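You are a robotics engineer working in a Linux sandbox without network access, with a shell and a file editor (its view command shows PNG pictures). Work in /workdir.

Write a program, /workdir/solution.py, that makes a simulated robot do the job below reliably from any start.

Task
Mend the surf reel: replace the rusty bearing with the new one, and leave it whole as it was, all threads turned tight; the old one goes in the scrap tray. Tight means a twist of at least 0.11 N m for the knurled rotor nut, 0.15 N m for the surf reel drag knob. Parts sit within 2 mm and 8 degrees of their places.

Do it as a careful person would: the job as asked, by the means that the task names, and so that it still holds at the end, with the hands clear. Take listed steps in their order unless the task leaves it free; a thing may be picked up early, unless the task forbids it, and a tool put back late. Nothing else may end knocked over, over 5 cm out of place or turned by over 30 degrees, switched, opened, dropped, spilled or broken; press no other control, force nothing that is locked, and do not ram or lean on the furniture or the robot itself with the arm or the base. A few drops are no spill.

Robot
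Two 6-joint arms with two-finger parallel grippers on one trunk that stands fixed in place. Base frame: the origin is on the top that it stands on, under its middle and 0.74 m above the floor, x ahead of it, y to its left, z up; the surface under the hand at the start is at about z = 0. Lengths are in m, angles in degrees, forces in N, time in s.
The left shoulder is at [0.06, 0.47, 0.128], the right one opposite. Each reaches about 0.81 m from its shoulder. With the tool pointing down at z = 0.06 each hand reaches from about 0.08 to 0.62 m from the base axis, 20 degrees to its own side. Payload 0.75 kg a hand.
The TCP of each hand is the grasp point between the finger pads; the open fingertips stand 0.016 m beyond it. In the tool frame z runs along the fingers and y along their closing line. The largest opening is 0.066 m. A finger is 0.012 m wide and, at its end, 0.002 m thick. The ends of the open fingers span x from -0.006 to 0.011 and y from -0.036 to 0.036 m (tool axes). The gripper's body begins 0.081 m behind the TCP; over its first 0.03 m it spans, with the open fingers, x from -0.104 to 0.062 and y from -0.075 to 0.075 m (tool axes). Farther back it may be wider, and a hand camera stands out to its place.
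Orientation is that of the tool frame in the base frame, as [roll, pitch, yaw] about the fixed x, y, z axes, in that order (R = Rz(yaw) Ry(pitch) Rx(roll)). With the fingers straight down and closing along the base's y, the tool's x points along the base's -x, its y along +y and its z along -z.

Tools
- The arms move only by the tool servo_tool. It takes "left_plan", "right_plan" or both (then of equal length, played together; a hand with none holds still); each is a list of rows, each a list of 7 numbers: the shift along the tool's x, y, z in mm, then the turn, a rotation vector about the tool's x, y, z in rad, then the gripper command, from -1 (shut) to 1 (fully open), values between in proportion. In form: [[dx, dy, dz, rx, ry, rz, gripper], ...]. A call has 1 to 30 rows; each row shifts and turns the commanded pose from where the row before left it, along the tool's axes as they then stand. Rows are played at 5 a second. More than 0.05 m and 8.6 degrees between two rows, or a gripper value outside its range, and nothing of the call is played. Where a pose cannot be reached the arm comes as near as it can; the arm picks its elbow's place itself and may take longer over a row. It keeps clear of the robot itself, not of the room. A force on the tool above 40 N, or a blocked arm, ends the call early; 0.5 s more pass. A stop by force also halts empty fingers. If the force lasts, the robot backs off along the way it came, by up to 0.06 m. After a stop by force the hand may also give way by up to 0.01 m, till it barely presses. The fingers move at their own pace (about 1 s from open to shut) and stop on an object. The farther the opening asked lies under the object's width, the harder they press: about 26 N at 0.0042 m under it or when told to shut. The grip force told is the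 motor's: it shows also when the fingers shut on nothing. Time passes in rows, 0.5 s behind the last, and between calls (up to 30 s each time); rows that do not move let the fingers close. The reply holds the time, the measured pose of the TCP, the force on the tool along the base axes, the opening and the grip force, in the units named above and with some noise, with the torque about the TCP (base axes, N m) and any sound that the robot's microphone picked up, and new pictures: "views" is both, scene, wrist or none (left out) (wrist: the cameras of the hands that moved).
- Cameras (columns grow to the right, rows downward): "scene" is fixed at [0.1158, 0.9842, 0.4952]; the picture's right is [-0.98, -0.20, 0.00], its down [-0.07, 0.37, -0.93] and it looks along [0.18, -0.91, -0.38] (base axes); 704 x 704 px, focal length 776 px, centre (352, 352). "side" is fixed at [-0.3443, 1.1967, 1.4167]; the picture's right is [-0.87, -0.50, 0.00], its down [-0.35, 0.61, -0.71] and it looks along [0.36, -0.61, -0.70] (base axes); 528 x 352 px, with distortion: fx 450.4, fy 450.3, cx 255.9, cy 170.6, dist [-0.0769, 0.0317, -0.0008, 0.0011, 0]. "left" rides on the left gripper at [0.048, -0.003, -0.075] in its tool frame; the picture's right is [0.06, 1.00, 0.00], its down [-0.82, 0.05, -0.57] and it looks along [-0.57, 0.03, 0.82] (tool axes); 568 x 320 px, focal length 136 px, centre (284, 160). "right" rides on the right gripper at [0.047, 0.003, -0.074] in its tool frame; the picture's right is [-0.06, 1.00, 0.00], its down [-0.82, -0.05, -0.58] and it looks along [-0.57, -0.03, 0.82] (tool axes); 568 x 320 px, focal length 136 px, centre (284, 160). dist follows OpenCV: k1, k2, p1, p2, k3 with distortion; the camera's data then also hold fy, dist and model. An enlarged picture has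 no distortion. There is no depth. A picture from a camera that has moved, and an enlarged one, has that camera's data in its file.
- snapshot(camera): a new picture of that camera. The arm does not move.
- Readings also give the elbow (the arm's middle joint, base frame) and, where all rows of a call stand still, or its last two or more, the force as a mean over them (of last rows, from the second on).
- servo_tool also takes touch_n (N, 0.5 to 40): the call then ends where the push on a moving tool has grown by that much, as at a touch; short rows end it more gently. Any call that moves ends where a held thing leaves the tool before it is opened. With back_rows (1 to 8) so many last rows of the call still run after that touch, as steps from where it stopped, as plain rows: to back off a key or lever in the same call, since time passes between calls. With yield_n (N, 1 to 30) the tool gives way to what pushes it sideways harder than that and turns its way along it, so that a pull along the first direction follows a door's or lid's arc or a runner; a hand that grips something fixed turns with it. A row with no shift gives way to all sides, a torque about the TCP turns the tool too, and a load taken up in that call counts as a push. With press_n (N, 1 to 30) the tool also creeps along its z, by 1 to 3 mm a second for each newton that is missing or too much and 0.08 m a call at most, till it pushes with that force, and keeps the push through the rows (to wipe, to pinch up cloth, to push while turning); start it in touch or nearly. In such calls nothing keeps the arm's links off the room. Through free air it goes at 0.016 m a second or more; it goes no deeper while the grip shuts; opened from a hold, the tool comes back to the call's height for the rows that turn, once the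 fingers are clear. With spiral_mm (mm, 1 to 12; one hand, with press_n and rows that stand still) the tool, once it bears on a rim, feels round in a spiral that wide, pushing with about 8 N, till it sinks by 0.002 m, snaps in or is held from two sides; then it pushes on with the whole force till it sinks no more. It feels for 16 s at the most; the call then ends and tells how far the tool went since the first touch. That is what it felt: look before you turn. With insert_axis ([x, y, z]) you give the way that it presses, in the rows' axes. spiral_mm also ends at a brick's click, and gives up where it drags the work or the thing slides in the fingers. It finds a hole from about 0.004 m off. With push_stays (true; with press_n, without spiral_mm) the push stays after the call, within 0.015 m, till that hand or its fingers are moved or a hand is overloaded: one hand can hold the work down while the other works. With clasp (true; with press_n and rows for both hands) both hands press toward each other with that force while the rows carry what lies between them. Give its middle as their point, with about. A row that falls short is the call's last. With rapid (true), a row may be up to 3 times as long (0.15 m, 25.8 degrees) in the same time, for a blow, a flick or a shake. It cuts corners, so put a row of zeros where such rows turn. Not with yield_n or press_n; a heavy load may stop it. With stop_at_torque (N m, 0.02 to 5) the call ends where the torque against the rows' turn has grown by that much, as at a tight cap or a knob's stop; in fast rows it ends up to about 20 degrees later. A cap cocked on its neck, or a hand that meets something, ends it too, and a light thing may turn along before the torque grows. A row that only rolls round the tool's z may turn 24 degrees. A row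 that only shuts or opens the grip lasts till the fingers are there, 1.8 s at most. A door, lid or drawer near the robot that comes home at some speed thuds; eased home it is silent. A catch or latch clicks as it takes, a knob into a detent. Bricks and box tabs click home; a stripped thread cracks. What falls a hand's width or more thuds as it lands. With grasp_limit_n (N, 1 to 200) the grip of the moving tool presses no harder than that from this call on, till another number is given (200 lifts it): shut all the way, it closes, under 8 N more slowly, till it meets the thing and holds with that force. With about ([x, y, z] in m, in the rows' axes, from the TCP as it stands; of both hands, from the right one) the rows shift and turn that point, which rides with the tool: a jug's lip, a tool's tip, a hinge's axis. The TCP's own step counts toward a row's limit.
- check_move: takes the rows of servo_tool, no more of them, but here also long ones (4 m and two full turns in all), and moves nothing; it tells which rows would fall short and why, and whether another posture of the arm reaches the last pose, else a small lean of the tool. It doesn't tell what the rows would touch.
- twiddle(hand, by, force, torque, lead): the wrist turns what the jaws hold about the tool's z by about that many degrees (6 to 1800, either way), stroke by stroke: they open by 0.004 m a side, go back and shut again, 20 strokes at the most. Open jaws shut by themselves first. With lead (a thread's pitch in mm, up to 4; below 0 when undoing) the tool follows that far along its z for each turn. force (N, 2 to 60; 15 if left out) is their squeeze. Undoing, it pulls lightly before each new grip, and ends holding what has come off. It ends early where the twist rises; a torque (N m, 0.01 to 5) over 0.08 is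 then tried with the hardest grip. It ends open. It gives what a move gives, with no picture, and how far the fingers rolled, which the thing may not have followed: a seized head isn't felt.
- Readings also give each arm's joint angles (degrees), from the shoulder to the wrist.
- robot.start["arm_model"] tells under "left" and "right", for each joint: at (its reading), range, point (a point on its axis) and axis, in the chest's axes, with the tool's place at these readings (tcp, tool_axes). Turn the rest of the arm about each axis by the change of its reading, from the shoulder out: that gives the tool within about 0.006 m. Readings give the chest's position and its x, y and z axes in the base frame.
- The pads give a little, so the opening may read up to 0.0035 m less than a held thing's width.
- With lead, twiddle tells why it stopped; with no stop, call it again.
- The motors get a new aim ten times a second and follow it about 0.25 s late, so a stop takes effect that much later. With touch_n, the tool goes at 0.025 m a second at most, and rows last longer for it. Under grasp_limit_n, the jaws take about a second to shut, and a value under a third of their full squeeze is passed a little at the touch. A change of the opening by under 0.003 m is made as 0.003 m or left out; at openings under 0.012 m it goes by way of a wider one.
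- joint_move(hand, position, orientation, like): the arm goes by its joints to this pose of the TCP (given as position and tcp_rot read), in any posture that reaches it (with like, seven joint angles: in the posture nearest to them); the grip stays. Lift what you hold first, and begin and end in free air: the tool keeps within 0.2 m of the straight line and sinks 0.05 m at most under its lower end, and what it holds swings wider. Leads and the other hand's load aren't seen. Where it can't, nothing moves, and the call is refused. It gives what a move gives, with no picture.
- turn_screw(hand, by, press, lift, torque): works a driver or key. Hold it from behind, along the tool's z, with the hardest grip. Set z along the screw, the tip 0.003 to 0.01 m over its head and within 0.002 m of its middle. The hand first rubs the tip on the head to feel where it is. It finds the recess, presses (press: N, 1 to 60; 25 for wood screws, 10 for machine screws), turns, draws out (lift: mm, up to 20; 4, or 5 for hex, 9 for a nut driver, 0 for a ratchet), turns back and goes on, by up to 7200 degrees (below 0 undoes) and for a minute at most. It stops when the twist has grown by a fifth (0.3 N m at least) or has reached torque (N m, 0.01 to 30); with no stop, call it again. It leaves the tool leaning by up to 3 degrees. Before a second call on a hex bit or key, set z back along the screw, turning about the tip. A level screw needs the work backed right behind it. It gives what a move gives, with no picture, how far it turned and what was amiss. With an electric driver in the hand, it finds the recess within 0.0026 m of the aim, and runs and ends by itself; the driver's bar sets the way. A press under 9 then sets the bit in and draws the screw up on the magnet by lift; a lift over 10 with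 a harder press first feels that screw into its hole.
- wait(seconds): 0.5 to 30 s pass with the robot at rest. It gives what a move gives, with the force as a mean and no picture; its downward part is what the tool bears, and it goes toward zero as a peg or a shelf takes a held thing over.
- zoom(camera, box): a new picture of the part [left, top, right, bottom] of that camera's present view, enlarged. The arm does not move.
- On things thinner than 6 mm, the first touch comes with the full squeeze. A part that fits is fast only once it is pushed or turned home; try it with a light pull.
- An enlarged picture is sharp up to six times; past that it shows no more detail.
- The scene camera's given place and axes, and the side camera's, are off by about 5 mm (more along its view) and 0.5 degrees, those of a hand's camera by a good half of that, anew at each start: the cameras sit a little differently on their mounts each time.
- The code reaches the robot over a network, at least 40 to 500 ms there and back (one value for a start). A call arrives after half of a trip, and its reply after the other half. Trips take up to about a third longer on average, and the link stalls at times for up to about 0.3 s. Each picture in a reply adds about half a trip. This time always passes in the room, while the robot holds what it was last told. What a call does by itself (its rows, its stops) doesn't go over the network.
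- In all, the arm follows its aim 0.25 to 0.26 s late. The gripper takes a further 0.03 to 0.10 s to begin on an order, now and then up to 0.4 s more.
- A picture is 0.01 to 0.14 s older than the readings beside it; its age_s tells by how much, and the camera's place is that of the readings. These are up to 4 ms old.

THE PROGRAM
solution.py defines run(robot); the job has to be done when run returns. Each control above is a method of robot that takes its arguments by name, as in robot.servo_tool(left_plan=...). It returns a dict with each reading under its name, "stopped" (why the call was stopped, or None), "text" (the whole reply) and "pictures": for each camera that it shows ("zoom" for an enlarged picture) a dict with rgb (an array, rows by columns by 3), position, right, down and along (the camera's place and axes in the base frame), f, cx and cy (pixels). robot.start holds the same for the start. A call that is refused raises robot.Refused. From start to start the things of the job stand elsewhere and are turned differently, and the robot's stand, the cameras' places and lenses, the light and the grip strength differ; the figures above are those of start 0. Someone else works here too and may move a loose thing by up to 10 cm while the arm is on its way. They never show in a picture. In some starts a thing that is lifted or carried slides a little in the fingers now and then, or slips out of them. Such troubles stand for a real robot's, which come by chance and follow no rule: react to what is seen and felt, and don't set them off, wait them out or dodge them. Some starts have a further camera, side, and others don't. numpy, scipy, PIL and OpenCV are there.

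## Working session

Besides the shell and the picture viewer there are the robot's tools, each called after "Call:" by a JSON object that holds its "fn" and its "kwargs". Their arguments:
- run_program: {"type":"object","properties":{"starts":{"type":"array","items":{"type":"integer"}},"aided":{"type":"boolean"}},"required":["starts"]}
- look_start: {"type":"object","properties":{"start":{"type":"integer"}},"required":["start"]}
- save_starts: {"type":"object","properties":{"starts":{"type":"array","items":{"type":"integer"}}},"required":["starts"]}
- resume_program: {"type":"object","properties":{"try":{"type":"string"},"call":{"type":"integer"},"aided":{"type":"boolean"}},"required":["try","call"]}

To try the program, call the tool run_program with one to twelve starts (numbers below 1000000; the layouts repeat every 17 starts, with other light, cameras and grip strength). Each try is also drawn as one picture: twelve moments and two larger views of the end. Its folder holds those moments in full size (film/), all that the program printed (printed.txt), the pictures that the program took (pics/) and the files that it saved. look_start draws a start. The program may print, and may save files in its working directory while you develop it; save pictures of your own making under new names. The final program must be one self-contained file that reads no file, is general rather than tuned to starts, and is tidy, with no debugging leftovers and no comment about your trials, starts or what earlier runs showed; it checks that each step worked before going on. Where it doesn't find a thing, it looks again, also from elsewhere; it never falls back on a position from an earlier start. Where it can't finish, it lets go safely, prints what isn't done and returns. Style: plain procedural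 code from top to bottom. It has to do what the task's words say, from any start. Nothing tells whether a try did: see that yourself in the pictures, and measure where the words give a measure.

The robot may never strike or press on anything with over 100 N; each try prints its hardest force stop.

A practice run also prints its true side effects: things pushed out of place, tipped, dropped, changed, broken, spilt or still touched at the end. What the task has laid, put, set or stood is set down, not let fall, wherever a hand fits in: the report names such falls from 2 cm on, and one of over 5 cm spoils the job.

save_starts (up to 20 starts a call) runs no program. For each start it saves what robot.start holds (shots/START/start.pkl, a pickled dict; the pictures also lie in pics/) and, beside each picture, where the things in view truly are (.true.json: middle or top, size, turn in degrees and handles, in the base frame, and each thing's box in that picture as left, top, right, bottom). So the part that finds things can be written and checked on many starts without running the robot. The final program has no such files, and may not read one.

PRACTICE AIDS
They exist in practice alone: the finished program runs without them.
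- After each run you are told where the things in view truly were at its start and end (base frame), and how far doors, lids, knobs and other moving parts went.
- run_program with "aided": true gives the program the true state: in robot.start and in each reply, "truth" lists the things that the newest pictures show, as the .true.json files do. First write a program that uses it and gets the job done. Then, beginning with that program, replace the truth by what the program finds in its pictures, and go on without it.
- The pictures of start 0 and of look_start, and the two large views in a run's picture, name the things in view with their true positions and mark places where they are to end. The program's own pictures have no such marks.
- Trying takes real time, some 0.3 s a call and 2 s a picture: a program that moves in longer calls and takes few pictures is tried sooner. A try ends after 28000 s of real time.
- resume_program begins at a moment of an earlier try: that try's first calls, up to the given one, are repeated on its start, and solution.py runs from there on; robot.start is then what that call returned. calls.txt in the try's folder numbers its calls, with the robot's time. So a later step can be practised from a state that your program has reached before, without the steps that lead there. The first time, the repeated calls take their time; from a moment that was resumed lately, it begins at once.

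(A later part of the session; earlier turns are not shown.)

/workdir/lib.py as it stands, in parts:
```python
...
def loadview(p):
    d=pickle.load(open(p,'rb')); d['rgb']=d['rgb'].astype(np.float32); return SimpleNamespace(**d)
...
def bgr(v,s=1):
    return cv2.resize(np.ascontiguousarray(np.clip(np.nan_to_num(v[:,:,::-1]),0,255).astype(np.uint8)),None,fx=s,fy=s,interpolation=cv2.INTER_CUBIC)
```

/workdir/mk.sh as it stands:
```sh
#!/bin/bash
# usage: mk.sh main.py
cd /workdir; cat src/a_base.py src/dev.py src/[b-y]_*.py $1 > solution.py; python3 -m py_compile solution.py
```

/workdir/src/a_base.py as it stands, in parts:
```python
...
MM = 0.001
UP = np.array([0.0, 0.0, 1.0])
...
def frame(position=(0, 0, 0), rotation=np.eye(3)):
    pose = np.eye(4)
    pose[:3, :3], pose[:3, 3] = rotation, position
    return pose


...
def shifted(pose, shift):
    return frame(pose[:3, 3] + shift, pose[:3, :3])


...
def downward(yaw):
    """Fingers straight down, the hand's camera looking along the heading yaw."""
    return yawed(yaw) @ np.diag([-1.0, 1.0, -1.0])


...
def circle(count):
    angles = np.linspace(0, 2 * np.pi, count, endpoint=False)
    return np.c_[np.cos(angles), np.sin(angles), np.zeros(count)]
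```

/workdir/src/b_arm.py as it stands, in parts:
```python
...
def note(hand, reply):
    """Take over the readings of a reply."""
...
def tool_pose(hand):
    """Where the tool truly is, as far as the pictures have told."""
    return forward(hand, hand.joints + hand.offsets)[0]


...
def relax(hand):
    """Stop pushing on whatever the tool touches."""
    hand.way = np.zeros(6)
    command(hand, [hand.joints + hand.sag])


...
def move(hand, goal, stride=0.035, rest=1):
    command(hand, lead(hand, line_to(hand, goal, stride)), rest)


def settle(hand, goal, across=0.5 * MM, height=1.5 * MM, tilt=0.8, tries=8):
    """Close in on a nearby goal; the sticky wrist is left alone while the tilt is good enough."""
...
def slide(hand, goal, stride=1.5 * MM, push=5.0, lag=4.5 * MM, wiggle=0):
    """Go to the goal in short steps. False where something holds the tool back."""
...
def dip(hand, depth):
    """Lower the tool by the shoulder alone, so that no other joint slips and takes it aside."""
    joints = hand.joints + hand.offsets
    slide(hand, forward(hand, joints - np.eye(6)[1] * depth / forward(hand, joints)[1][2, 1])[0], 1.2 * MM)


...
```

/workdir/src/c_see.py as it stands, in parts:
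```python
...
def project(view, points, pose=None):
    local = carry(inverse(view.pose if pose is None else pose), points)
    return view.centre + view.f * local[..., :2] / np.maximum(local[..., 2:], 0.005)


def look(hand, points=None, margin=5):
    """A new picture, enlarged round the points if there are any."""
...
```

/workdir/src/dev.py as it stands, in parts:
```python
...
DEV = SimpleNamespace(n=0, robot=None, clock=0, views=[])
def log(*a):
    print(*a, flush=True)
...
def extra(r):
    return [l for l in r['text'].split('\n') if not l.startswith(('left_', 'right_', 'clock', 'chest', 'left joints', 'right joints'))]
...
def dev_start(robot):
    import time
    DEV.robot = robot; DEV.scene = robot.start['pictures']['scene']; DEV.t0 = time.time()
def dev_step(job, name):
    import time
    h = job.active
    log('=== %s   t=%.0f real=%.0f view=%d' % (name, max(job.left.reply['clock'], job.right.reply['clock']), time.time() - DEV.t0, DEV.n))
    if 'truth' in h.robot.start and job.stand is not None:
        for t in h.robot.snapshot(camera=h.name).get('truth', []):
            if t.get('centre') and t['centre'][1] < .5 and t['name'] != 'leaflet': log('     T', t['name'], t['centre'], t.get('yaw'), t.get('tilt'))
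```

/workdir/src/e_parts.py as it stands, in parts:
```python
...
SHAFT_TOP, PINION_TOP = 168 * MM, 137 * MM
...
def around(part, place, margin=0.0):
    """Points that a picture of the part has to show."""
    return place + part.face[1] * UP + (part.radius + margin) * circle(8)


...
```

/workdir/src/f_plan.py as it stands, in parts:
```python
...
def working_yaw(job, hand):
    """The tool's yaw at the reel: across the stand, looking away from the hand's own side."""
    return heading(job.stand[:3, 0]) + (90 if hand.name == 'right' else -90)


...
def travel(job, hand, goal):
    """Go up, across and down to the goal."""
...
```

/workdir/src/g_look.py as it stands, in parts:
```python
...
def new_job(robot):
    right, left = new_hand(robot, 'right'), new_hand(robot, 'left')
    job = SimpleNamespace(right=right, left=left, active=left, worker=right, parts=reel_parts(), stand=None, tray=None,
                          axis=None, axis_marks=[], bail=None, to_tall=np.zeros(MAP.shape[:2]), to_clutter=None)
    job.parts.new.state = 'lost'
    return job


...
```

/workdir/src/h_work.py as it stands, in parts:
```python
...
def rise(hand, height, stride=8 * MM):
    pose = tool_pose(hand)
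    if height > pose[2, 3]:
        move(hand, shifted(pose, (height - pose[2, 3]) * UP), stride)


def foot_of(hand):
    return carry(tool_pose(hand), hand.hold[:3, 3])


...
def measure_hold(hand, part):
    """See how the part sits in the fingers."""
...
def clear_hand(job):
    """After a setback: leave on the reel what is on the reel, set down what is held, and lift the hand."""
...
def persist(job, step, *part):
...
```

```bash
cd /workdir && for s in 0 3 8 11 16; do echo "--- $s"; grep -h "^gate\|^Trying\|^STOPPED" runs/034_start$s/printed.txt | cut -c1-110 | awk '{print}' | (if [ $s = 0 ]; then tail -n +28 | head -40; else cat; fi); done
```

```text
--- 0
gate rotor [0. 0. 0.] [  0.4773   0.7068 127.1602]
gate rotor [1. 0. 0.] [ -0.0672  -0.3127 127.2269]
gate rotor [0. 1. 0.] [ -0.0618   0.4762 126.4554]
Trying again: the rotor does not sit as it did
STOPPED t 1583.4 p [364.4 303.8  58.5] tilt [ 1.2 -0.6] yaw -164.3 F [-0.6, 0.0, 5.2] T [0.15, 0.05, -0.01] w 
Trying again: stopped in row 12 (left hand): the force on the tool passed its limit at 44 N (the readings are 
Trying again: the rotor does not go over the shaft
gate rotor [0. 0. 0.] [  0.1634   0.5379 128.865 ]
gate rotor [0. 0. 0.] [ -0.8305   0.8398 127.1584]
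gate rotor [1. 0. 0.] [ -0.7637  -0.1824 128.096 ]
gate rotor [0. 1. 0.] [  0.5538   2.0495 128.0348]
gate rotor [-1.  0.  0.] [ -1.3396  -0.4301 127.0837]
gate rotor [-0. -1.  0.] [  0.4612  -0.4786 127.1244]
gate rotor [1.8 0.  0. ] [ -0.0298  -1.0058 127.2779]
gate rotor [0.9    1.5588 0.    ] [  0.5637   1.2987 127.1379]
gate rotor [-0.9     1.5588  0.    ] [ -0.0819   0.2859 130.7646]
gate rotor [-1.8  0.   0. ] [ -2.0229   2.0014 127.3792]
gate rotor [-0.9    -1.5588  0.    ] [ -1.344   -1.5759 126.3729]
Trying again: the rotor nut does not go over the shaft
Trying again: the rotor nut does not go over the shaft
Trying again: the rotor nut does not go over the shaft
Trying again: the rotor nut does not go over the shaft
gate rotor nut [0. 0. 0.] [  0.1233   0.2704 139.4754]
gate rotor nut [0. 0. 0.] [  0.2766   0.2132 137.3143]
gate rotor nut [1. 0. 0.] [  0.1853  -0.0533 139.4822]
gate rotor nut [0. 1. 0.] [  0.9939   1.7202 137.5088]
gate rotor nut [-1.  0.  0.] [ -0.9271   0.0746 137.7324]
gate rotor nut [-0. -1.  0.] [  0.2021  -2.8441 138.8288]
Trying again: the rotor nut has slid in the fingers
gate rotor nut [0. 0. 0.] [  0.2919   0.3729 137.1868]
gate rotor nut [0. 0. 0.] [ -0.037    0.0656 140.0476]
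gate rotor nut [1. 0. 0.] [  0.343   -0.1402 140.9794]
gate rotor nut [0. 1. 0.] [ -0.2535   1.5855 137.4023]
gate rotor nut [-1.  0.  0.] [ -1.5336   0.0662 137.4911]
gate rotor nut [-0. -1.  0.] [  0.1069  -2.2209 139.8481]
Trying again: the rotor nut has slid in the fingers
gate rotor nut [0. 0. 0.] [  0.0128   0.0569 137.3383]
gate rotor nut [0. 0. 0.] [  0.0221   0.3623 137.444 ]
gate rotor nut [1. 0. 0.] [  0.0842   0.2519 137.51  ]
gate rotor nut [0. 1. 0.] [ -0.3258   0.4149 137.4499]
--- 3
gate new bearing [0. 0. 0.] [ -0.3789   0.5157 132.7629]
gate rotor [0. 0. 0.] [  0.3112   1.4756 123.788 ]
gate rotor nut [0. 0. 0.] [ -0.4571  -0.3011 137.3642]
gate rotor nut [0. 0. 0.] [ -0.7128   1.0359 131.9821]
gate shim washer [0. 0. 0.] [ -0.2318  -0.1035 159.3246]
gate spool [0. 0. 0.] [  0.0249   0.7677 140.0372]
gate drag knob [0. 0. 0.] [ -0.352   1.089 163.939]
--- 8
gate new bearing [0. 0. 0.] [ -0.5125  -0.932  135.6054]
gate new bearing [0. 0. 0.] [  0.1929   1.0593 137.65  ]
gate new bearing [1. 0. 0.] [  0.391   -1.066  133.7222]
gate rotor [0. 0. 0.] [ -0.3354  -1.5153 122.4467]
gate rotor nut [0. 0. 0.] [  0.7827   1.135  137.2669]
gate rotor nut [0. 0. 0.] [ -0.1372  -1.4334 132.2981]
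gate shim washer [0. 0. 0.] [  0.3285  -0.6442 162.0182]
gate spool [0. 0. 0.] [  0.3476  -0.6277 138.0464]
gate drag knob [0. 0. 0.] [ -0.7385   0.3951 167.4368]
gate drag knob [0. 0. 0.] [  1.5797   1.0244 166.6339]
gate drag knob [1. 0. 0.] [  1.4317   2.7879 166.7727]
gate drag knob [0. 1. 0.] [  0.1309   0.2827 166.4686]
gate drag knob [-1.  0.  0.] [ -0.1986   0.6995 166.8286]
gate drag knob [-0. -1.  0.] [ -0.2306  -2.4105 167.4711]
gate drag knob [1.8 0.  0. ] [ -0.0501  -0.9517 167.5039]
gate drag knob [0.9    1.5588 0.    ] [  1.6163   5.0278 167.3065]
gate drag knob [-0.9     1.5588  0.    ] [ -0.7536   3.4083 167.3922]
gate drag knob [-1.8  0.   0. ] [ -2.8161   0.8288 166.9587]
gate drag knob [-0.9    -1.5588  0.    ] [ -2.2921   1.6816 166.9258]
gate drag knob [ 0.9    -1.5588  0.    ] [ -0.2176  -2.2003 166.4789]
Trying again: the drag knob does not go on
gate drag knob [0. 0. 0.] [  0.8176   2.6395 167.2295]
gate drag knob [0. 0. 0.] [ -0.3927  -0.6769 167.3871]
gate drag knob [1. 0. 0.] [  1.6222   2.1582 168.0572]
gate drag knob [0. 1. 0.] [  2.3307   1.5326 168.2387]
gate drag knob [-1.  0.  0.] [ -0.5026   4.2244 168.0286]
gate drag knob [-0. -1.  0.] [ -0.1662  -0.1905 168.9853]
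gate drag knob [1.8 0.  0. ] [  3.4237  -1.6351 168.9975]
gate drag knob [0.9    1.5588 0.    ] [  0.7163   0.7329 169.037 ]
gate drag knob [-0.9     1.5588  0.    ] [ -1.3388   4.3318 169.26  ]
gate drag knob [-1.8  0.   0. ] [ -1.3481   2.3362 168.7468]
gate drag knob [-0.9    -1.5588  0.    ] [  0.4645  -0.3273 169.7046]
Trying again: the drag knob has slid in the fingers
gate drag knob [0. 0. 0.] [ -0.5358   0.3106 169.4502]
STOPPED t 1727.4 p [188.5 -80.4 196.3] tilt [-0.2 -0.8] yaw -269.7 F [0.5, 0.9, -0.5] T [-0.13, -0.02, 0.02] w
Trying again: stopped in row 2 (right hand): the force on the tool passed its limit at 40 N (the readings are 
gate drag knob [0. 0. 0.] [  1.8307   2.4621 167.4785]
gate drag knob [0. 0. 0.] [ -0.6097   0.0145 166.9964]
gate drag knob [1. 0. 0.] [  1.7804  -0.5252 168.2491]
gate drag knob [0. 1. 0.] [ -0.0095   2.7446 168.3451]
gate drag knob [-1.  0.  0.] [ -2.2994   3.7081 168.1928]
gate drag knob [-0. -1.  0.] [ -0.4039  -0.0545 168.077 ]
Trying again: the drag knob has slid in the fingers
gate drag knob [0. 0. 0.] [ -0.8564   2.5873 167.0753]
gate drag knob [0. 0. 0.] [  1.4053   1.9876 166.8686]
gate drag knob [1. 0. 0.] [ -0.2634  -0.7932 166.9661]
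gate drag knob [0. 1. 0.] [ -1.2584   2.2465 166.8555]
gate drag knob [-1.  0.  0.] [ -0.2228  -1.0012 165.6879]
--- 11
Trying again: the rusty bearing is not where it was
Trying again: the new bearing is not where it was
gate new bearing [0. 0. 0.] [ -1.0696   0.4169 132.1068]
--- 16
Trying again: the new bearing is not where it was
gate new bearing [0. 0. 0.] [ -0.2867  -0.647  130.6977]
gate rotor [0. 0. 0.] [ -0.1889  -0.4564 122.741 ]
gate rotor nut [0. 0. 0.] [ -0.6819   2.002  136.9464]
gate rotor nut [0. 0. 0.] [  1.4252   1.0663 136.5754]
gate rotor nut [1. 0. 0.] [  0.2445   1.3144 136.846 ]
gate rotor nut [0. 1. 0.] [ -1.1445   1.692  137.1429]
gate rotor nut [-1.  0.  0.] [ -0.8252   1.649  137.3919]
gate rotor nut [-0. -1.  0.] [ -0.1075  -0.3877 131.9021]
gate shim washer [0. 0. 0.] [ -0.3837  -0.7963 161.5105]
gate spool [0. 0. 0.] [  0.3619   0.3739 139.6596]
gate drag knob [0. 0. 0.] [  0.3376  -1.3884 163.5259]
```

```bash
cd /workdir && cat lib.py && cat > v/g1.py <<'E'
exec(open('lib.py').read())
import sys
run=sys.argv[1]; axis=np.array([float(sys.argv[2]),float(sys.argv[3]),0])*MM
ims=[]
for n in sys.argv[4:]:
    v=loadview('runs/%s/views/%03d.pkl'%(run,int(n)))
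    im=bgr(v).copy(); k=2; im=cv2.resize(im,None,fx=k,fy=k,interpolation=cv2.INTER_CUBIC)
    for r,z in ((2.5,168),(3,160),(3,150),(5,137)):
        for u in project(v,axis+z*MM*UP+r*MM*circle(24)):
            cv2.circle(im,tuple(int(q) for q in (u+.5)*k*16-8),14,(0,0,255),-1,cv2.LINE_AA,4)
    cv2.putText(im,n,(10,30),0,1,(0,0,255),2)
    ims.append(im)
w=max(i.shape[1] for i in ims);h=max(i.shape[0] for i in ims)
ims=[cv2.copyMakeBorder(i,0,h-i.shape[0],0,w-i.shape[1],0) for i in ims]
if len(ims)%2: ims.append(ims[0]*0)
out=np.vstack([np.hstack(ims[i:i+2]) for i in range(0,len(ims),2)])
print(out.shape); cv2.imwrite('v/o.png',cv2.resize(out,None,fx=1500/out.shape[1],fy=1500/out.shape[1],interpolation=cv2.INTER_AREA))
E
python3 v/g1.py 034_start0 244.15 19.1 45 46 48 65
```

```text
# offline access to the library
import glob
for f in ['src/a_base.py','src/dev.py']+sorted(glob.glob('/workdir/src/[b-y]_*.py')):
    exec(compile(open('/workdir/'+f if not f.startswith('/') else f).read(),f,'exec'))
def loadview(p):
    d=pickle.load(open(p,'rb')); d['rgb']=d['rgb'].astype(np.float32); return SimpleNamespace(**d)
def picview(p):
    return SimpleNamespace(rgb=np.asarray(p['rgb'],np.float32),pose=camera_pose(p),f=p['f'],centre=np.array([p['cx'],p['cy']])-.5)
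def bgr(v,s=1):
    return cv2.resize(np.ascontiguousarray(np.clip(np.nan_to_num(v[:,:,::-1]),0,255).astype(np.uint8)),None,fx=s,fy=s,interpolation=cv2.INTER_CUBIC)Traceback (most recent call last):
  File "/workdir/v/g1.py", line 7, in <module>
    im=bgr(v).copy(); k=2; im=cv2.resize(im,None,fx=k,fy=k,interpolation=cv2.INTER_CUBIC)
       ~~~^^^
  File "<string>", line 10, in bgr
TypeError: 'types.SimpleNamespace' object is not subscriptable
```

```bash
cd /workdir && sed -i 's/bgr(v).copy()/bgr(v.rgb).copy()/' v/g1.py && python3 v/g1.py 034_start0 244.15 19.1 45 46 48 65
```

```text
(1280, 2272, 3)
```

View /workdir/v/o.png

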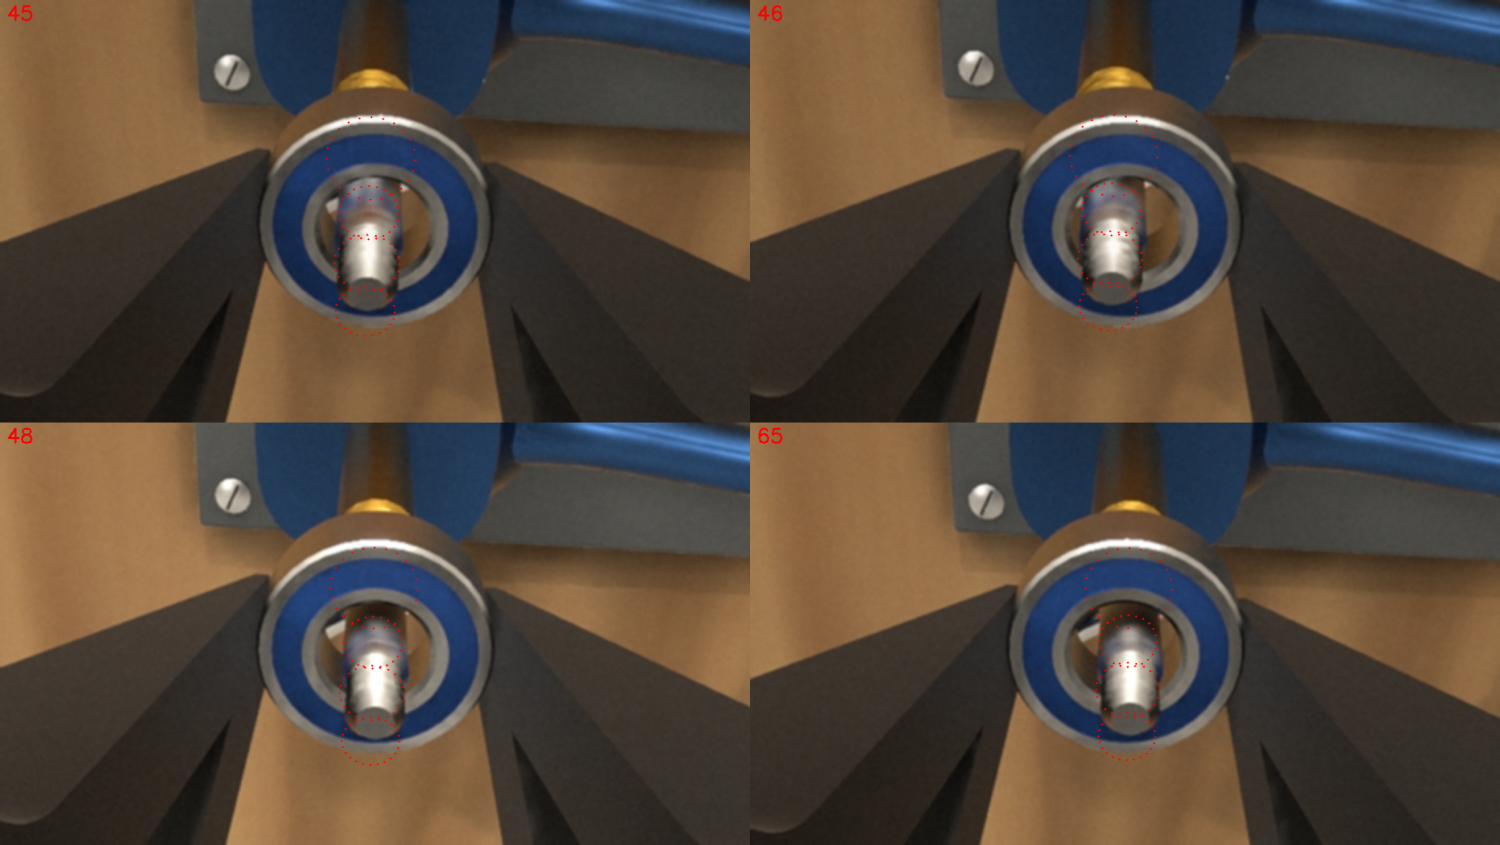

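```bash
cd /workdir && awk '/=== put on the drag/{f=1} f' runs/034_start8/printed.txt | grep -v "^     T" | sed -n '1,110p' | cut -c1-120
```

```text
=== put on the drag knob   t=1212 real=828 view=59
PICK drag knob right [ 0.3167 -0.1685  0.0034] -46.22538404244542 0 0.012901462415953215
settled 0 [ 1.6  0.3 -0.2] [-0.2 -0.  -0.2]
measure drag knob 60 like 0.86 share 0.79 [ 316.9 -168.7    3.4] 0.0
settled 2 [0.1 0.6 0.1] [-0.1  0.   0.4]
settled 3 [ 0.1 -0.   0.3] [ 0.1 -0.1 -0.2]
shut on drag knob t 1236.1 p [ 316.7 -169.1   31.2] tilt [ 0.  -0.2] yaw -45.6 F [1.4, 1.4, -0.7] T [-0.02, 0.04, -0.02]
measure drag knob 61 like 0.47 share 0.35 [192.2 -82.8 182.3] 0.0
hold drag knob [-0.2 -0.  27.6] expected [ 0.2  0.5 27.8] tilt 0.0
settled 4 [-0.2  0.5  0. ] [ 0.1 -0.1  0.2]
settled 4 [-0.2 -0.   0.5] [ 0.2  0.4 -0.3]
above drag knob [  0.3577  -0.0383 170.9528]
   slide z 197.1 behind 0.8 force -0.1 [-1.5 -1.1] [ 0.4 -0.6]
   slide z 196.0 behind 2.0 force 1.4 [-1.5 -1. ] [ 0.3 -0.5]
   slide z 195.0 behind 3.3 force 4.8 [-1.5 -0.7] [ 0.2 -0.8]
   slide z 195.0 behind 5.5 force 7.8 [-1.5 -0.7] [ 0.2 -0.8]
gate drag knob [0. 0. 0.] [ -0.7385   0.3951 167.4368]
measure drag knob 62 like 0.44 share 0.35 [187.2 -81.7 175.8] 0.0
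hold drag knob [ 1.5  0.1 28.4] expected [-0.2 -0.  27.6] tilt 0.0
settled 2 [-0.  -0.3  0.2] [ 0.4 -0.3  0.1]
above drag knob [ -0.1575   0.0744 171.3097]
   slide z 198.5 behind 1.1 force -0.2 [ 0.9 -1.2] [-0.3 -0.5]
   slide z 196.3 behind 1.2 force 0.0 [ 1.1 -0.9] [-0.4 -0.7]
   slide z 195.0 behind 2.2 force 2.5 [ 1.2 -0.4] [-0.5 -0.9]
   slide z 195.0 behind 4.5 force 5.9 [ 1.4 -0.1] [-0.6 -1.2]
gate drag knob [0. 0. 0.] [  1.5797   1.0244 166.6339]
measure drag knob 63 like 0.47 share 0.40 [190.4 -80.9 173.6] 0.0
hold drag knob [ 1.5  0.1 28.3] expected [ 1.5  0.1 28.4] tilt 0.0
settled 7 [-0.2  0.3 -1.9] [-0.3  0.4  0.3]
above drag knob [  1.3218  -0.0909 173.4303]
   slide z 199.2 behind -0.4 force 0.0 [-0.4 -0.7] [0.2 0. ]
   slide z 196.9 behind -0.6 force 0.1 [-0.3  0.8] [ 0.1 -0.2]
   slide z 195.1 behind -0.1 force -1.2 [-0.4  1.4] [ 0.1 -0.6]
   slide z 195.1 behind 2.2 force 4.8 [-0.3  1.5] [ 0.  -0.6]
   slide z 195.1 behind 4.5 force 5.2 [-0.3  1.6] [ 0.  -0.7]
gate drag knob [1. 0. 0.] [  1.4317   2.7879 166.7727]
measure drag knob 64 like 0.45 share 0.38 [189.4 -77.9 172.2] 0.0
hold drag knob [ 1.5 -0.  28.5] expected [ 1.5  0.1 28.3] tilt 0.0
settled 1 [ 0.1  0.3 -0.4] [ 0.2 -0.1 -0. ]
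above drag knob [ -0.1293   0.6101 171.8833]
   slide z 195.1 behind -2.9 force 0.8 [-0.3 -1.9] [-0.4 -0.8]
   slide z 195.1 behind -0.6 force 3.5 [-0.3 -1.9] [-0.4 -0.8]
   slide z 194.9 behind 1.3 force 8.4 [-0.1 -1.6] [-0.4 -0.7]
gate drag knob [0. 1. 0.] [  0.1309   0.2827 166.4686]
measure drag knob 65 like 0.46 share 0.38 [189.8 -79.7 174.2] 0.0
hold drag knob [ 1.6  0.  28.3] expected [ 1.5 -0.  28.5] tilt 0.0
settled 2 [-0.3 -0.   0.6] [ 0.7 -0.2 -0.2]
above drag knob [ -0.7877  -0.3079 170.8824]
   slide z 199.2 behind 2.3 force -0.0 [-0.4 -1.1] [-0.1 -0.6]
   slide z 197.2 behind 2.5 force 0.7 [-0.4 -0.7] [-0.2 -0.8]
   slide z 195.0 behind 2.5 force -0.5 [ 0.1 -0.2] [-0.2 -1.2]
   slide z 195.0 behind 4.7 force 3.0 [ 0.1 -0. ] [-0.2 -1.4]
gate drag knob [-1.  0.  0.] [ -0.1986   0.6995 166.8286]
measure drag knob 66 like 0.47 share 0.42 [188.3 -80.4 174.9] 0.0
hold drag knob [ 1.7  0.  28.1] expected [ 1.6  0.  28.3] tilt 0.0
NOT settled [-1.4  1.3  2.3] [ 0.4 -0.2  0.5]
above drag knob [  1.3132  -2.4676 169.1883]
   slide z 196.4 behind 1.2 force 1.5 [-0.4 -1.3] [-0.2 -0.4]
   slide z 195.6 behind 2.5 force 2.4 [-2.  -0.8] [-0.6 -0.9]
   slide z 195.6 behind 4.6 force 6.2 [-1.8 -0.8] [-0.6 -0.9]
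gate drag knob [-0. -1.  0.] [ -0.2306  -2.4105 167.4711]
measure drag knob 67 like 0.36 share 0.40 [190.1 -79.3 175.5] 0.0
hold drag knob [ 0.6 -0.2 28.2] expected [ 1.7  0.  28.1] tilt 0.0
settled 6 [ 0.3 -0.1 -0.3] [ 0.6 -0.  -0. ]
above drag knob [  1.4778  -0.1642 171.8393]
   slide z 195.7 behind -1.9 force 2.4 [-2.  -2.1] [-0.3 -1.2]
   slide z 195.7 behind 0.3 force 5.9 [-1.9 -2. ] [-0.3 -1.2]
gate drag knob [1.8 0.  0. ] [ -0.0501  -0.9517 167.5039]
measure drag knob 68 like 0.35 share 0.35 [190.8 -79.6 173.9] 0.0
hold drag knob [ 1.  0. 28.] expected [ 0.6 -0.2 28.2] tilt 0.0
settled 8 [-0.1  0.3 -0.2] [-0.   0.1 -0.3]
above drag knob [  1.0167   1.3175 171.6541]
   slide z 196.8 behind -0.9 force -1.4 [ 0.1 -0.2] [-0.  -0.3]
   slide z 196.0 behind 0.3 force 1.0 [0.1 1.2] [-0.1 -0.2]
   slide z 195.7 behind 2.1 force 1.9 [-0.   1.5] [-0.  -0.2]
   slide z 195.3 behind 3.7 force 6.0 [0.2 2.4] [-0.  -0.3]
gate drag knob [0.9    1.5588 0.    ] [  1.6163   5.0278 167.3065]
measure drag knob 69 like 0.47 share 0.33 [189.6 -79.8 172.5] 0.0
hold drag knob [ 1.9 -0.1 27.8] expected [ 1.  0. 28.] tilt 0.0
NOT settled [-0.4 -0.1  0.5] [-0.1  0.3 -0.4]
above drag knob [ -0.335    1.7257 170.9655]
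   slide z 196.4 behind -0.1 force 2.0 [-0.4 -1.3] [0.3 0. ]
   slide z 195.6 behind 1.2 force 4.3 [-1.  -0.2] [ 0.3 -0.1]
   slide z 195.2 behind 3.0 force 6.5 [-0.9  0.4] [0.3 0. ]
gate drag knob [-0.9     1.5588  0.    ] [ -0.7536   3.4083 167.3922]
measure drag knob 70 like 0.44 share 0.44 [187.8 -78.2 173.7] 0.0
hold drag knob [ 1.9 -0.1 28. ] expected [ 1.9 -0.1 27.8] tilt 0.0
settled 3 [-0.2  0.   0.7] [-0.2  0.3 -0.3]
above drag knob [ -1.4172   0.0964 170.7528]
   slide z 196.3 behind -0.2 force 2.3 [-1.1 -1.2] [ 0.2 -0.3]
   slide z 195.1 behind 0.7 force 1.3 [-1.7 -0.4] [ 0.1 -0.3]
   slide z 195.0 behind 2.8 force 5.6 [-1.7 -0.3] [ 0.1 -0.4]
gate drag knob [-1.8  0.   0. ] [ -2.8161   0.8288 166.9587]
measure drag knob 71 like 0.46 share 0.38 [187.5 -80.3 173.1] 0.0
hold drag knob [ 1.8 -0.1 28.2] expected [ 1.9 -0.1 28. ] tilt 0.0
NOT settled [ 0.2 -1.2 -0.3] [ 0.4 -0.4  0.6]
above drag knob [ -1.3197  -0.5632 171.7919]
   slide z 200.0 behind 2.2 force 0.0 [-0.5 -1.4] [-0.4 -0.4]
   slide z 198.2 behind 2.5 force 0.7 [-0.2 -0.9] [-0.4 -0.6]
   slide z 196.4 behind 2.9 force 1.5 [-0.7 -0.3] [-0.5 -0.8]
   slide z 195.5 behind 4.1 force 2.4 [-1.1  0.6] [-0.5 -0.8]
   slide z 195.1 behind 4.8 force 5.3 [-1.4  0.9] [-0.5 -0.8]
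gate drag knob [-0.9    -1.5588  0.    ] [ -2.2921   1.6816 166.9258]
measure drag knob 72 like 0.46 share 0.40 [187.9 -81.3 173.3] 0.0
hold drag knob [ 1.8 -0.1 28.2] expected [ 1.8 -0.1 28.2] tilt 0.0
NOT settled [ 0.3 -0.3  0.2] [0.1 0.2 0.3]
above drag knob [  0.708   -1.2679 171.311 ]
   slide z 196.6 behind -0.6 force -0.2 [-0.2 -1.2] [-0.  -0.5]
   slide z 196.1 behind 1.3 force 1.2 [-0.7 -1.3] [-0.1 -0.6]
   slide z 194.7 behind 2.4 force 6.9 [-1.2 -1.9] [-0.3 -1. ]
```

```bash
cd /workdir && cat > x.py <<'E'


def trials(job, part, offs):
    hand = job.worker
    yaw = job.bail - part.facing if part is job.parts.rotor else working_yaw(job, hand)
    def over_axis(height, offset=0.0):
        return frame(job.axis + offset + height * UP, downward(yaw)) @ frame(-hand.hold[:3, 3])
    def mh():
        try: measure_hold(hand, part)
        except Setback as s: log('X hold fail', s)
    travel(job, hand, over_axis(SHAFT_TOP + 14 * MM))
    mh()
    if part.gate < SHAFT_TOP:
        settle(hand, over_axis(SHAFT_TOP + 6 * MM), 0.8 * MM)
        slide(hand, over_axis(part.gate + 5 * MM), 4 * MM, 7, 6 * MM)
    for off, press in offs:
        offset = np.array([*off, 0]) * MM
        settle(hand, over_axis(part.gate + 3.5 * MM, offset), 0.5 * MM, 2 * MM)
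        look(hand, np.r_[around(part, foot_of(hand), 4 * MM), [job.axis + SHAFT_TOP * UP]] if part.radius < .04 else foot_of(hand) + part.face[1] * UP + 0.032 * circle(8))
        log('X above', part.name, off, press, 'view', DEV.n, ((foot_of(hand) - job.axis) / MM).round(1), 'lag', np.degrees(hand.sent - hand.joints).round(2))
        t0 = hand.reply['clock']
        if press:
            note(hand, hand.robot.servo_tool(**{hand.name + '_plan': [[0.] * 6 + [hand.grip]] * 8}, press_n=press, spiral_mm=3))
            log('X spiral %.1fs' % (hand.reply['clock'] - t0), ((foot_of(hand) - job.axis) / MM).round(1), hand.reply[hand.name + '_wrist_force'], hand.width, hand.reply['stopped'], extra(hand.reply))
            hand.sent, hand.way = hand.joints + hand.sag, np.zeros(6)
            note(hand, hand.robot.servo_tool(**{hand.name + '_plan': [[0.] * 6 + [hand.grip]] * 3}))
            log('X after', ((foot_of(hand) - job.axis) / MM).round(1), hand.reply[hand.name + '_wrist_force'])
        else:
            relax(hand)
            log('X relaxed', ((foot_of(hand) - job.axis) / MM).round(1), 'lag', np.degrees(hand.sent - hand.joints).round(2))
            j0 = hand.joints
            dip(hand, foot_of(hand)[2] - part.gate + 6 * MM)
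            log('X dip', ((foot_of(hand) - job.axis) / MM).round(1), np.degrees(hand.joints - j0).round(2))
            relax(hand)
        if part is job.parts.new:
            slide(hand, shifted(tool_pose(hand), (part.gate + 6 * MM - foot_of(hand)[2]) * UP), 2.5 * MM, 12, 10 * MM, wiggle=23)
        else:
            move(hand, shifted(tool_pose(hand), (part.gate + 6 * MM - foot_of(hand)[2]) * UP), 3 * MM)
        settle(hand, over_axis(part.gate + 5 * MM), 1 * MM, 2 * MM)
        mh()
    rise(hand, tool_pose(hand)[2, 3] + SHAFT_TOP + 10 * MM - foot_of(hand)[2], 5 * MM)


def run(robot):
    dev_start(robot)
    job = new_job(robot); P = job.parts
    persist(job, find_reel); persist(job, survey)
    big = [((0, 0), 0), ((0, 0), 0), ((0, 0), 0), ((2, 0), 3), ((0, 2), 3), ((-2, 0), 5), ((0, -2), 5), ((0, 0), 3)]
    small = [((0, 0), 0), ((0, 0), 0), ((0, 0), 0), ((1.4, 0), 3), ((0, 1.4), 3), ((-1.4, 0), 5), ((0, -1.4), 5), ((0, 0), 3)]
    for part, offs in ((P.knob, big), (P.spool, big[2:5]), (P.washer, big), (P.nut, small), (P.rotor, small[1:6]), (P.old, []), (P.new, small)):
        dev_step(job, part.name)
        if part is P.new:
            persist(job, take_upright, part, job.worker)
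        elif part is P.washer:
            persist(job, take_off, part); persist(job, take_upright, part, job.worker)
        else:
            persist(job, lift_off, part)
        try:
            if offs: trials(job, part, offs)
        except Setback as s:
            log('X SETBACK', s)
            try: clear_hand(job)
            except Setback: pass
        if part is not P.new: persist(job, take_off, part)
E
./mk.sh x.py
```

```text
(no output)
```

Call:
{"fn": "run_program", "kwargs": {"starts": [0,8,16], "aided": true}}

```text
start 0: the program crashed; ended at 680 s after 373 calls; force stops 1, the hardest at 40 N; side effects: none; picture: runs/035_start0/film.png
truly, at the start (base frame, m): new bearing middle [0.229, -0.115, 0.005], turned 141.0 degrees; reel rotor middle [0.225, 0.02, 0.114], turned -90.0 degrees; surf reel spool middle [0.24, 0.02, 0.141], turned -90.0 degrees; surf reel drag knob middle [0.24, 0.02, 0.169], turned -90.0 degrees; scrap top [0.24, 0.21, 0.004], turned -90.0 degrees; scrap tray middle [0.24, 0.21, 0.012], turned -90.0 degrees; leaflet middle [0.529, 0.33, 0.133], turned -96.0 degrees
truly, at the end (base frame, m): new bearing middle [0.229, -0.115, 0.005], turned 141.0 degrees; reel rotor middle [0.226, 0.02, 0.114], turned -89.0 degrees; red shim washer middle [0.171, 0.258, 0.002], turned 4.0 degrees; surf reel spool middle [0.348, 0.13, 0.024], turned 180.0 degrees; knurled rotor nut middle [0.24, 0.02, 0.129], turned -90.0 degrees; surf reel drag knob middle [0.159, 0.116, 0.009], turned 167.0 degrees; scrap top [0.24, 0.21, 0.004], turned -90.0 degrees; scrap tray middle [0.24, 0.21, 0.012], turned -90.0 degrees; leaflet middle [0.529, 0.33, 0.133], turned -96.0 degrees
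hind 1.4 force 0.1 [-0. -1.] [0.2 0.2]
   slide z 63.8 behind 1.2 force 0.5 [ 0.5 -1.1] [ 0.1 -0.2]
   slide z 60.7 behind 2.1 force 0.3 [ 0.6 -0.9] [ 0.1 -0.2]
   slide z 56.6 behind 2.0 force -0.4 [ 0.2 -0.2] [ 0.1 -0.3]
   slide z 53.5 behind 2.9 force 2.9 [1.2 0. ] [ 0.2 -0.4]
   slide z 52.9 behind 6.3 force 10.3 [2.  0.4] [ 0.3 -0.5]
measure spool 48 like 0.99 share 0.94 [349.  127.4  -0.2] 0.0
=== shim washer   t=598 real=403 view=48
     T new bearing [0.229, -0.115, 0.005] 141.0 0
     T reel rotor [0.226, 0.02, 0.114] -89.0 0
     T red shim washer [0.24, 0.02, 0.139] -91.0 1
     T surf reel spool [0.348, 0.13, 0.024] 180.0 0
     T knurled rotor nut [0.24, 0.02, 0.129] -90.0 0
     T surf reel drag knob [0.159, 0.116, 0.009] 167.0 0
     T scrap tray [0.24, 0.21, 0.012] -90.0 0
settled 4 [-0.  -0.2 -0.2] [-0.1 -0.1  0.2]
measure shim washer 49 like 0.46 share 0.61 [243.6  18.7 137. ] 0.0
settled 1 [-0.9 -0.3  0.8] [0.1 0.  0.2]
settled 4 [ 0.2  0.4 -0.2] [-0.1  0.1 -0.5]
shut on shim washer t 629.9 p [243.   16.4 152.6] tilt [-0.2  0.1] yaw -92.1 F [1.7, -4.4, 1.5] T [0.09, 0.0, 0.0] w 0.0177 26.1  ['stops so far: 1, the hardest at 40 N']
SET DOWN shim washer left [0.17 0.19 0.  ]
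settled 1 [ 0.2 -0.1  0.8] [-0.  -0.1 -0.1]
   slide z 34.1 behind 1.2 force 0.5 [-0.3  0.9] [-0.1 -0.5]
   slide z 30.8 behind 1.8 force 1.7 [-0.5  0.7] [-0.1 -0.4]
   slide z 26.8 behind 1.7 force 0.7 [-0.4  0.4] [-0.1 -0.5]
   slide z 23.2 behind 2.1 force 1.7 [-0.3  0.1] [-0.1 -0.4]
   slide z 19.8 behind 2.5 force 1.9 [-0.5  0.3] [ 0.  -0.5]
   slide z 16.4 behind 3.1 force 10.8 [-0.4  0.9] [ 0.  -0.5]
measure shim washer 50 like 0.97 share 0.77 [166.8 189.4  -1.8] 0.0
PICK shim washer left [ 0.1668  0.1894 -0.0018] 180 0 0.018633912264652087
settled 1 [1.7 0.  0.9] [-0.3  0.1 -0.1]
no shim washer 51 0.0
Trying again: the shim washer is not where it was
Traceback (most recent call last):
  File "solution.py", line 1743, in run
    persist(job, take_off, part); persist(job, take_upright, part, job.worker)
                                  ~~~~~~~^^^^^^^^^^^^^^^^^^^^^^^^^^^^^^^^^^^^^
  File "solution.py", line 1655, in persist
    whereabouts(job, *part)
    ~~~~~~~~~~~^^^^^^^^^^^^
TypeError: whereabouts() takes 2 positional arguments but 3 were given

start 8: the program ran to its end; ended at 1798 s after 1022 calls; force stops 0; side effects: sr bearing is still touched; picture: runs/035_start8/film.png
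truly, at the start (base frame, m): new bearing middle [0.172, -0.167, 0.005], turned 144.0 degrees; reel rotor middle [0.175, -0.08, 0.114], turned -90.0 degrees; surf reel spool middle [0.19, -0.08, 0.141], turned -90.0 degrees; surf reel drag knob middle [0.19, -0.08, 0.169], turned -90.0 degrees; scrap top [0.19, 0.11, 0.004], turned -90.0 degrees; yellow ferrule cap middle [0.245, 0.66, 0.009], turned 90.0 degrees; winding check middle [0.145, 0.66, 0.005], turned -90.0 degrees; tapered fore grip middle [0.275, 0.73, 0.017], turned -90.0 degrees; leaflet middle [0.505, 0.203, 0.133], turned -88.0 degrees; red lock nut middle [0.145, 0.73, 0.007], turned 90.0 degrees; reel seat middle [0.275, 0.8, 0.037], turned -90.0 degrees
truly, at the end (base frame, m): new bearing middle [0.189, -0.072, 0.182], turned -132.0 degrees; reel rotor middle [0.416, -0.277, 0.032], turned -99.0 degrees; red shim washer middle [0.389, -0.179, 0.002], turned -166.0 degrees; surf reel spool middle [0.302, -0.258, 0.024], turned -90.0 degrees; knurled rotor nut middle [0.232, -0.302, 0.005], turned -57.0 degrees; surf reel drag knob middle [0.319, -0.166, 0.009], turned 135.0 degrees; rusty bearing middle [0.139, 0.004, 0.005], turned -91.0 degrees; scrap top [0.19, 0.11, 0.004], turned -90.0 degrees; scrap tray middle [0.19, 0.11, 0.012], turned -90.0 degrees; yellow ferrule cap middle [0.245, 0.66, 0.009], turned 90.0 degrees; tapered fore grip middle [0.275, 0.73, 0.017], turned -90.0 degrees; winding check middle [0.145, 0.66, 0.005], turned -90.0 degrees; leaflet middle [0.505, 0.203, 0.133], turned -88.0 degrees; red lock nut middle [0.145, 0.73, 0.007], turned 90.0 degrees
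ide z 124.3 behind 9.5 force 0.6 [-0.7  0.4] [-0.2 -0.5]
   slide z 128.7 behind 9.9 force 1.5 [-0.7  1.2] [-0.4 -0.6]
   slide z 132.9 behind 10.6 force 1.1 [-0.7  0.9] [-0.4 -0.7]
settled 3 [-0.  -0.8 -1.9] [-0.3  0.1  0.4]
measure new bearing 115 like 0.99 share 0.91 [189.3 -79.5 144.2] 0.2
hold new bearing [ 0.2 -0.  17.4] expected [ 0.1 -0.  17.5] tilt 0.2
NOT settled [ 0.1 -1.1 -1. ] [ 0.2 -0.3  0.8]
X above new bearing (0, -1.4) 5 view 116 [ -0.1  -0.4 141.5] lag [ 0.5  -7.85 -0.34  1.64 -4.66 -1.91]
X spiral 14.5s [ 0.3 -2.4 82.4] [0.2, -2.4, 13.8] 0.0227 None ['the right tool went since the first touch: [-0.0005, -0.003, -0.0556]']
X after [ 0.3 -2.4 82.4] [-0.2, -2.1, 13.6]
   slide z 100.1 behind 4.6 force 1.3 [-0.1  0. ] [0.1 0.7]
   slide z 103.6 behind 5.8 force 1.9 [-0.5  0.2] [-0.   0.4]
   slide z 106.3 behind 8.0 force 2.0 [-0.2  0.6] [-0.1  0.2]
   slide z 110.0 behind 9.2 force 2.0 [-0.5  0.5] [-0.2 -0.1]
   slide z 113.4 behind 10.6 force 1.6 [-0.2  0.5] [-0.3 -0.2]
settled 6 [ 0.1 -0.8 -1.1] [-0.6 -0.1 -0.1]
measure new bearing 117 like 0.99 share 0.89 [189.1 -79.5 142.7] 0.1
hold new bearing [ 0.3 -0.1 17.4] expected [ 0.2 -0.  17.4] tilt 0.1
settled 7 [ 0.1 -0.3 -0.5] [-0.3 -0.4 -0.1]
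X above new bearing (0, 0) 3 view 118 [ -0.2   0.4 141. ] lag [ -0.1  -11.26   0.97   1.62  -4.68  -1.54]
X spiral 15.0s [ 0.1 -1.4 82.6] [0.3, -0.9, 6.0] 0.0227 None ['the right tool went since the first touch: [-0.0002, -0.0011, -0.0549]']
X after [ 0.1 -1.4 82.6] [1.2, -1.3, 6.2]
   slide z 101.2 behind 3.7 force 1.4 [-0.2 -0.2] [0.1 1.1]
   slide z 105.0 behind 4.6 force 2.5 [-0.1 -0.4] [-0.   0.8]
   slide z 107.6 behind 6.9 force 1.3 [-0.2 -0.3] [-0.1  0.8]
   slide z 112.3 behind 7.0 force 2.1 [-0.2  0.4] [-0.2  0.6]
   slide z 116.2 behind 7.9 force 2.6 [-0.1  0.4] [-0.2  0.6]
   slide z 121.8 behind 7.2 force 2.2 [-0.2  0.3] [-0.2  0.4]
   slide z 126.4 behind 7.4 force 2.8 [-0.3  0.5] [-0.2  0.3]
   slide z 130.3 behind 8.3 force 2.4 [-0.2  0.4] [-0.3  0.1]
   slide z 134.6 behind 8.8 force 3.1 [-0.1  0.7] [-0.4  0. ]
   slide z 140.6 behind 7.7 force 2.4 [-0.1  0.6] [-0.4  0.2]
   slide z 144.6 behind 8.5 force 1.9 [-0.1  0.6] [-0.4  0.1]
   slide z 149.1 behind 8.9 force 1.9 [-0.   0.6] [-0.5 -0.1]
   slide z 152.4 behind 8.0 force 2.1 [-0.3  0.9] [-0.4 -0. ]
settled 1 [ 0.3 -0.8  0.7] [-0.7 -0.2  0.1]
measure new bearing 119 like 0.92 share 0.86 [189.1 -79.5 141.8] -0.2
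hold new bearing [ 0.4 -0.1 17.4] expected [ 0.3 -0.1 17.4] tilt -0.2

start 16: the program crashed; ended at 1481 s after 856 calls; force stops 0; side effects: none; picture: runs/035_start16/film.png
truly, at the start (base frame, m): new bearing middle [0.122, -0.27, 0.005], turned 77.0 degrees; reel rotor middle [0.175, -0.03, 0.114], turned -90.0 degrees; surf reel spool middle [0.19, -0.03, 0.141], turned -90.0 degrees; surf reel drag knob middle [0.19, -0.03, 0.169], turned -90.0 degrees; scrap top [0.19, 0.16, 0.004], turned -90.0 degrees; leaflet middle [0.439, 0.343, 0.133], turned -92.0 degrees; yellow ferrule cap middle [0.245, 0.71, 0.009], turned 90.0 degrees; winding check middle [0.145, 0.71, 0.005], turned -90.0 degrees; tapered fore grip middle [0.275, 0.78, 0.017], turned -90.0 degrees
truly, at the end (base frame, m): new bearing middle [0.122, -0.27, 0.005], turned 77.0 degrees; reel rotor middle [0.419, -0.23, 0.032], turned -87.0 degrees; red shim washer middle [0.246, -0.219, 0.002], turned -94.0 degrees; surf reel spool middle [0.334, -0.138, 0.024], turned 129.0 degrees; knurled rotor nut middle [0.318, -0.22, 0.005], turned 49.0 degrees; surf reel drag knob middle [0.247, -0.145, 0.009], turned -26.0 degrees; rusty bearing middle [0.279, -0.271, 0.005], turned -86.0 degrees; scrap top [0.19, 0.16, 0.004], turned -90.0 degrees; leaflet middle [0.439, 0.343, 0.133], turned -92.0 degrees; yellow ferrule cap middle [0.245, 0.71, 0.009], turned 90.0 degrees; winding check middle [0.145, 0.71, 0.005], turned -90.0 degrees
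w 0.0224 33.1  []
   slide z 101.6 behind 1.9 force 9.3 [ 0.1 -0.7] [-0.  -0.3]
   slide z 107.2 behind 1.1 force 7.8 [ 0.1 -0.4] [0. 0.]
   slide z 112.2 behind 1.0 force 7.7 [ 0.1 -0.5] [-0.1 -0.2]
   slide z 116.1 behind 2.0 force 11.2 [ 0.1 -0.7] [-0.1 -0.3]
   slide z 121.6 behind 1.4 force 9.1 [-0.  -0.7] [-0.2 -0.3]
   slide z 125.3 behind 2.6 force 10.7 [-0.  -0.6] [-0.2 -0.3]
   slide z 130.6 behind 2.2 force 10.5 [ 0.  -0.7] [-0.1 -0.3]
   slide z 135.7 behind 1.9 force 10.9 [ 0.1 -0.8] [-0.1 -0.2]
   slide z 140.9 behind 1.5 force 12.6 [ 0.2 -0.9] [-0.  -0.2]
   slide z 145.8 behind 1.5 force 9.3 [ 0.2 -1. ] [-0.  -0.3]
   slide z 152.0 behind 0.2 force 8.5 [-0.1 -0.8] [-0.  -0.5]
   slide z 157.5 behind -0.4 force 1.8 [-1.2 -2. ] [-0.1 -0.4]
   slide z 160.3 behind -0.8 force 0.8 [-1.4 -1.6] [-0.1 -0.3]
SET DOWN rusty bearing right [ 0.27 -0.27  0.  ]
settled 3 [ 0.1 -0.   0.6] [-0.3 -0.7 -0.4]
   slide z 36.5 behind 1.4 force 0.8 [1.9 0.3] [-0.2  0.6]
   slide z 30.7 behind -0.4 force 0.8 [1.3 0.4] [-0.2  0.5]
   slide z 28.1 behind 0.9 force 0.5 [ 2.3 -0.9] [0.1 0.1]
   slide z 24.4 behind 1.1 force 1.4 [ 2.5 -0.7] [0.1 0.1]
   slide z 19.5 behind 0.1 force 0.1 [ 2.6 -0.8] [0.1 0.1]
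   slide z 16.6 behind 1.1 force 9.2 [ 3.1 -1.2] [0.3 0.3]
measure rusty bearing 98 like 0.87 share 0.87 [ 274.5 -272.8   -0.2] 0.0
=== new bearing   t=1463 real=1103 view=98
     T new bearing [0.122, -0.27, 0.005] 77.0 0
     T reel rotor [0.419, -0.23, 0.032] -87.0 0
     T red shim washer [0.246, -0.219, 0.002] -94.0 0
     T surf reel spool [0.334, -0.138, 0.024] 129.0 0
     T surf reel drag knob [0.247, -0.145, 0.009] -26.0 0
     T rusty bearing [0.279, -0.271, 0.005] -86.0 0
     T scrap tray [0.19, 0.16, 0.012] -90.0 0
PICK new bearing right [ 0.0967 -0.2684 -0.0001] 90 0 0.028840354370004095
settled 1 [0.4 0.6 1.8] [-0.4  0.3 -0.2]
no new bearing 99 0.0
Trying again: the new bearing is not where it was
Traceback (most recent call last):
  File "solution.py", line 1741, in run
    persist(job, take_upright, part, job.worker)
    ~~~~~~~^^^^^^^^^^^^^^^^^^^^^^^^^^^^^^^^^^^^^
  File "solution.py", line 1655, in persist
    whereabouts(job, *part)
    ~~~~~~~~~~~^^^^^^^^^^^^
TypeError: whereabouts() takes 2 positional arguments but 3 were given
```

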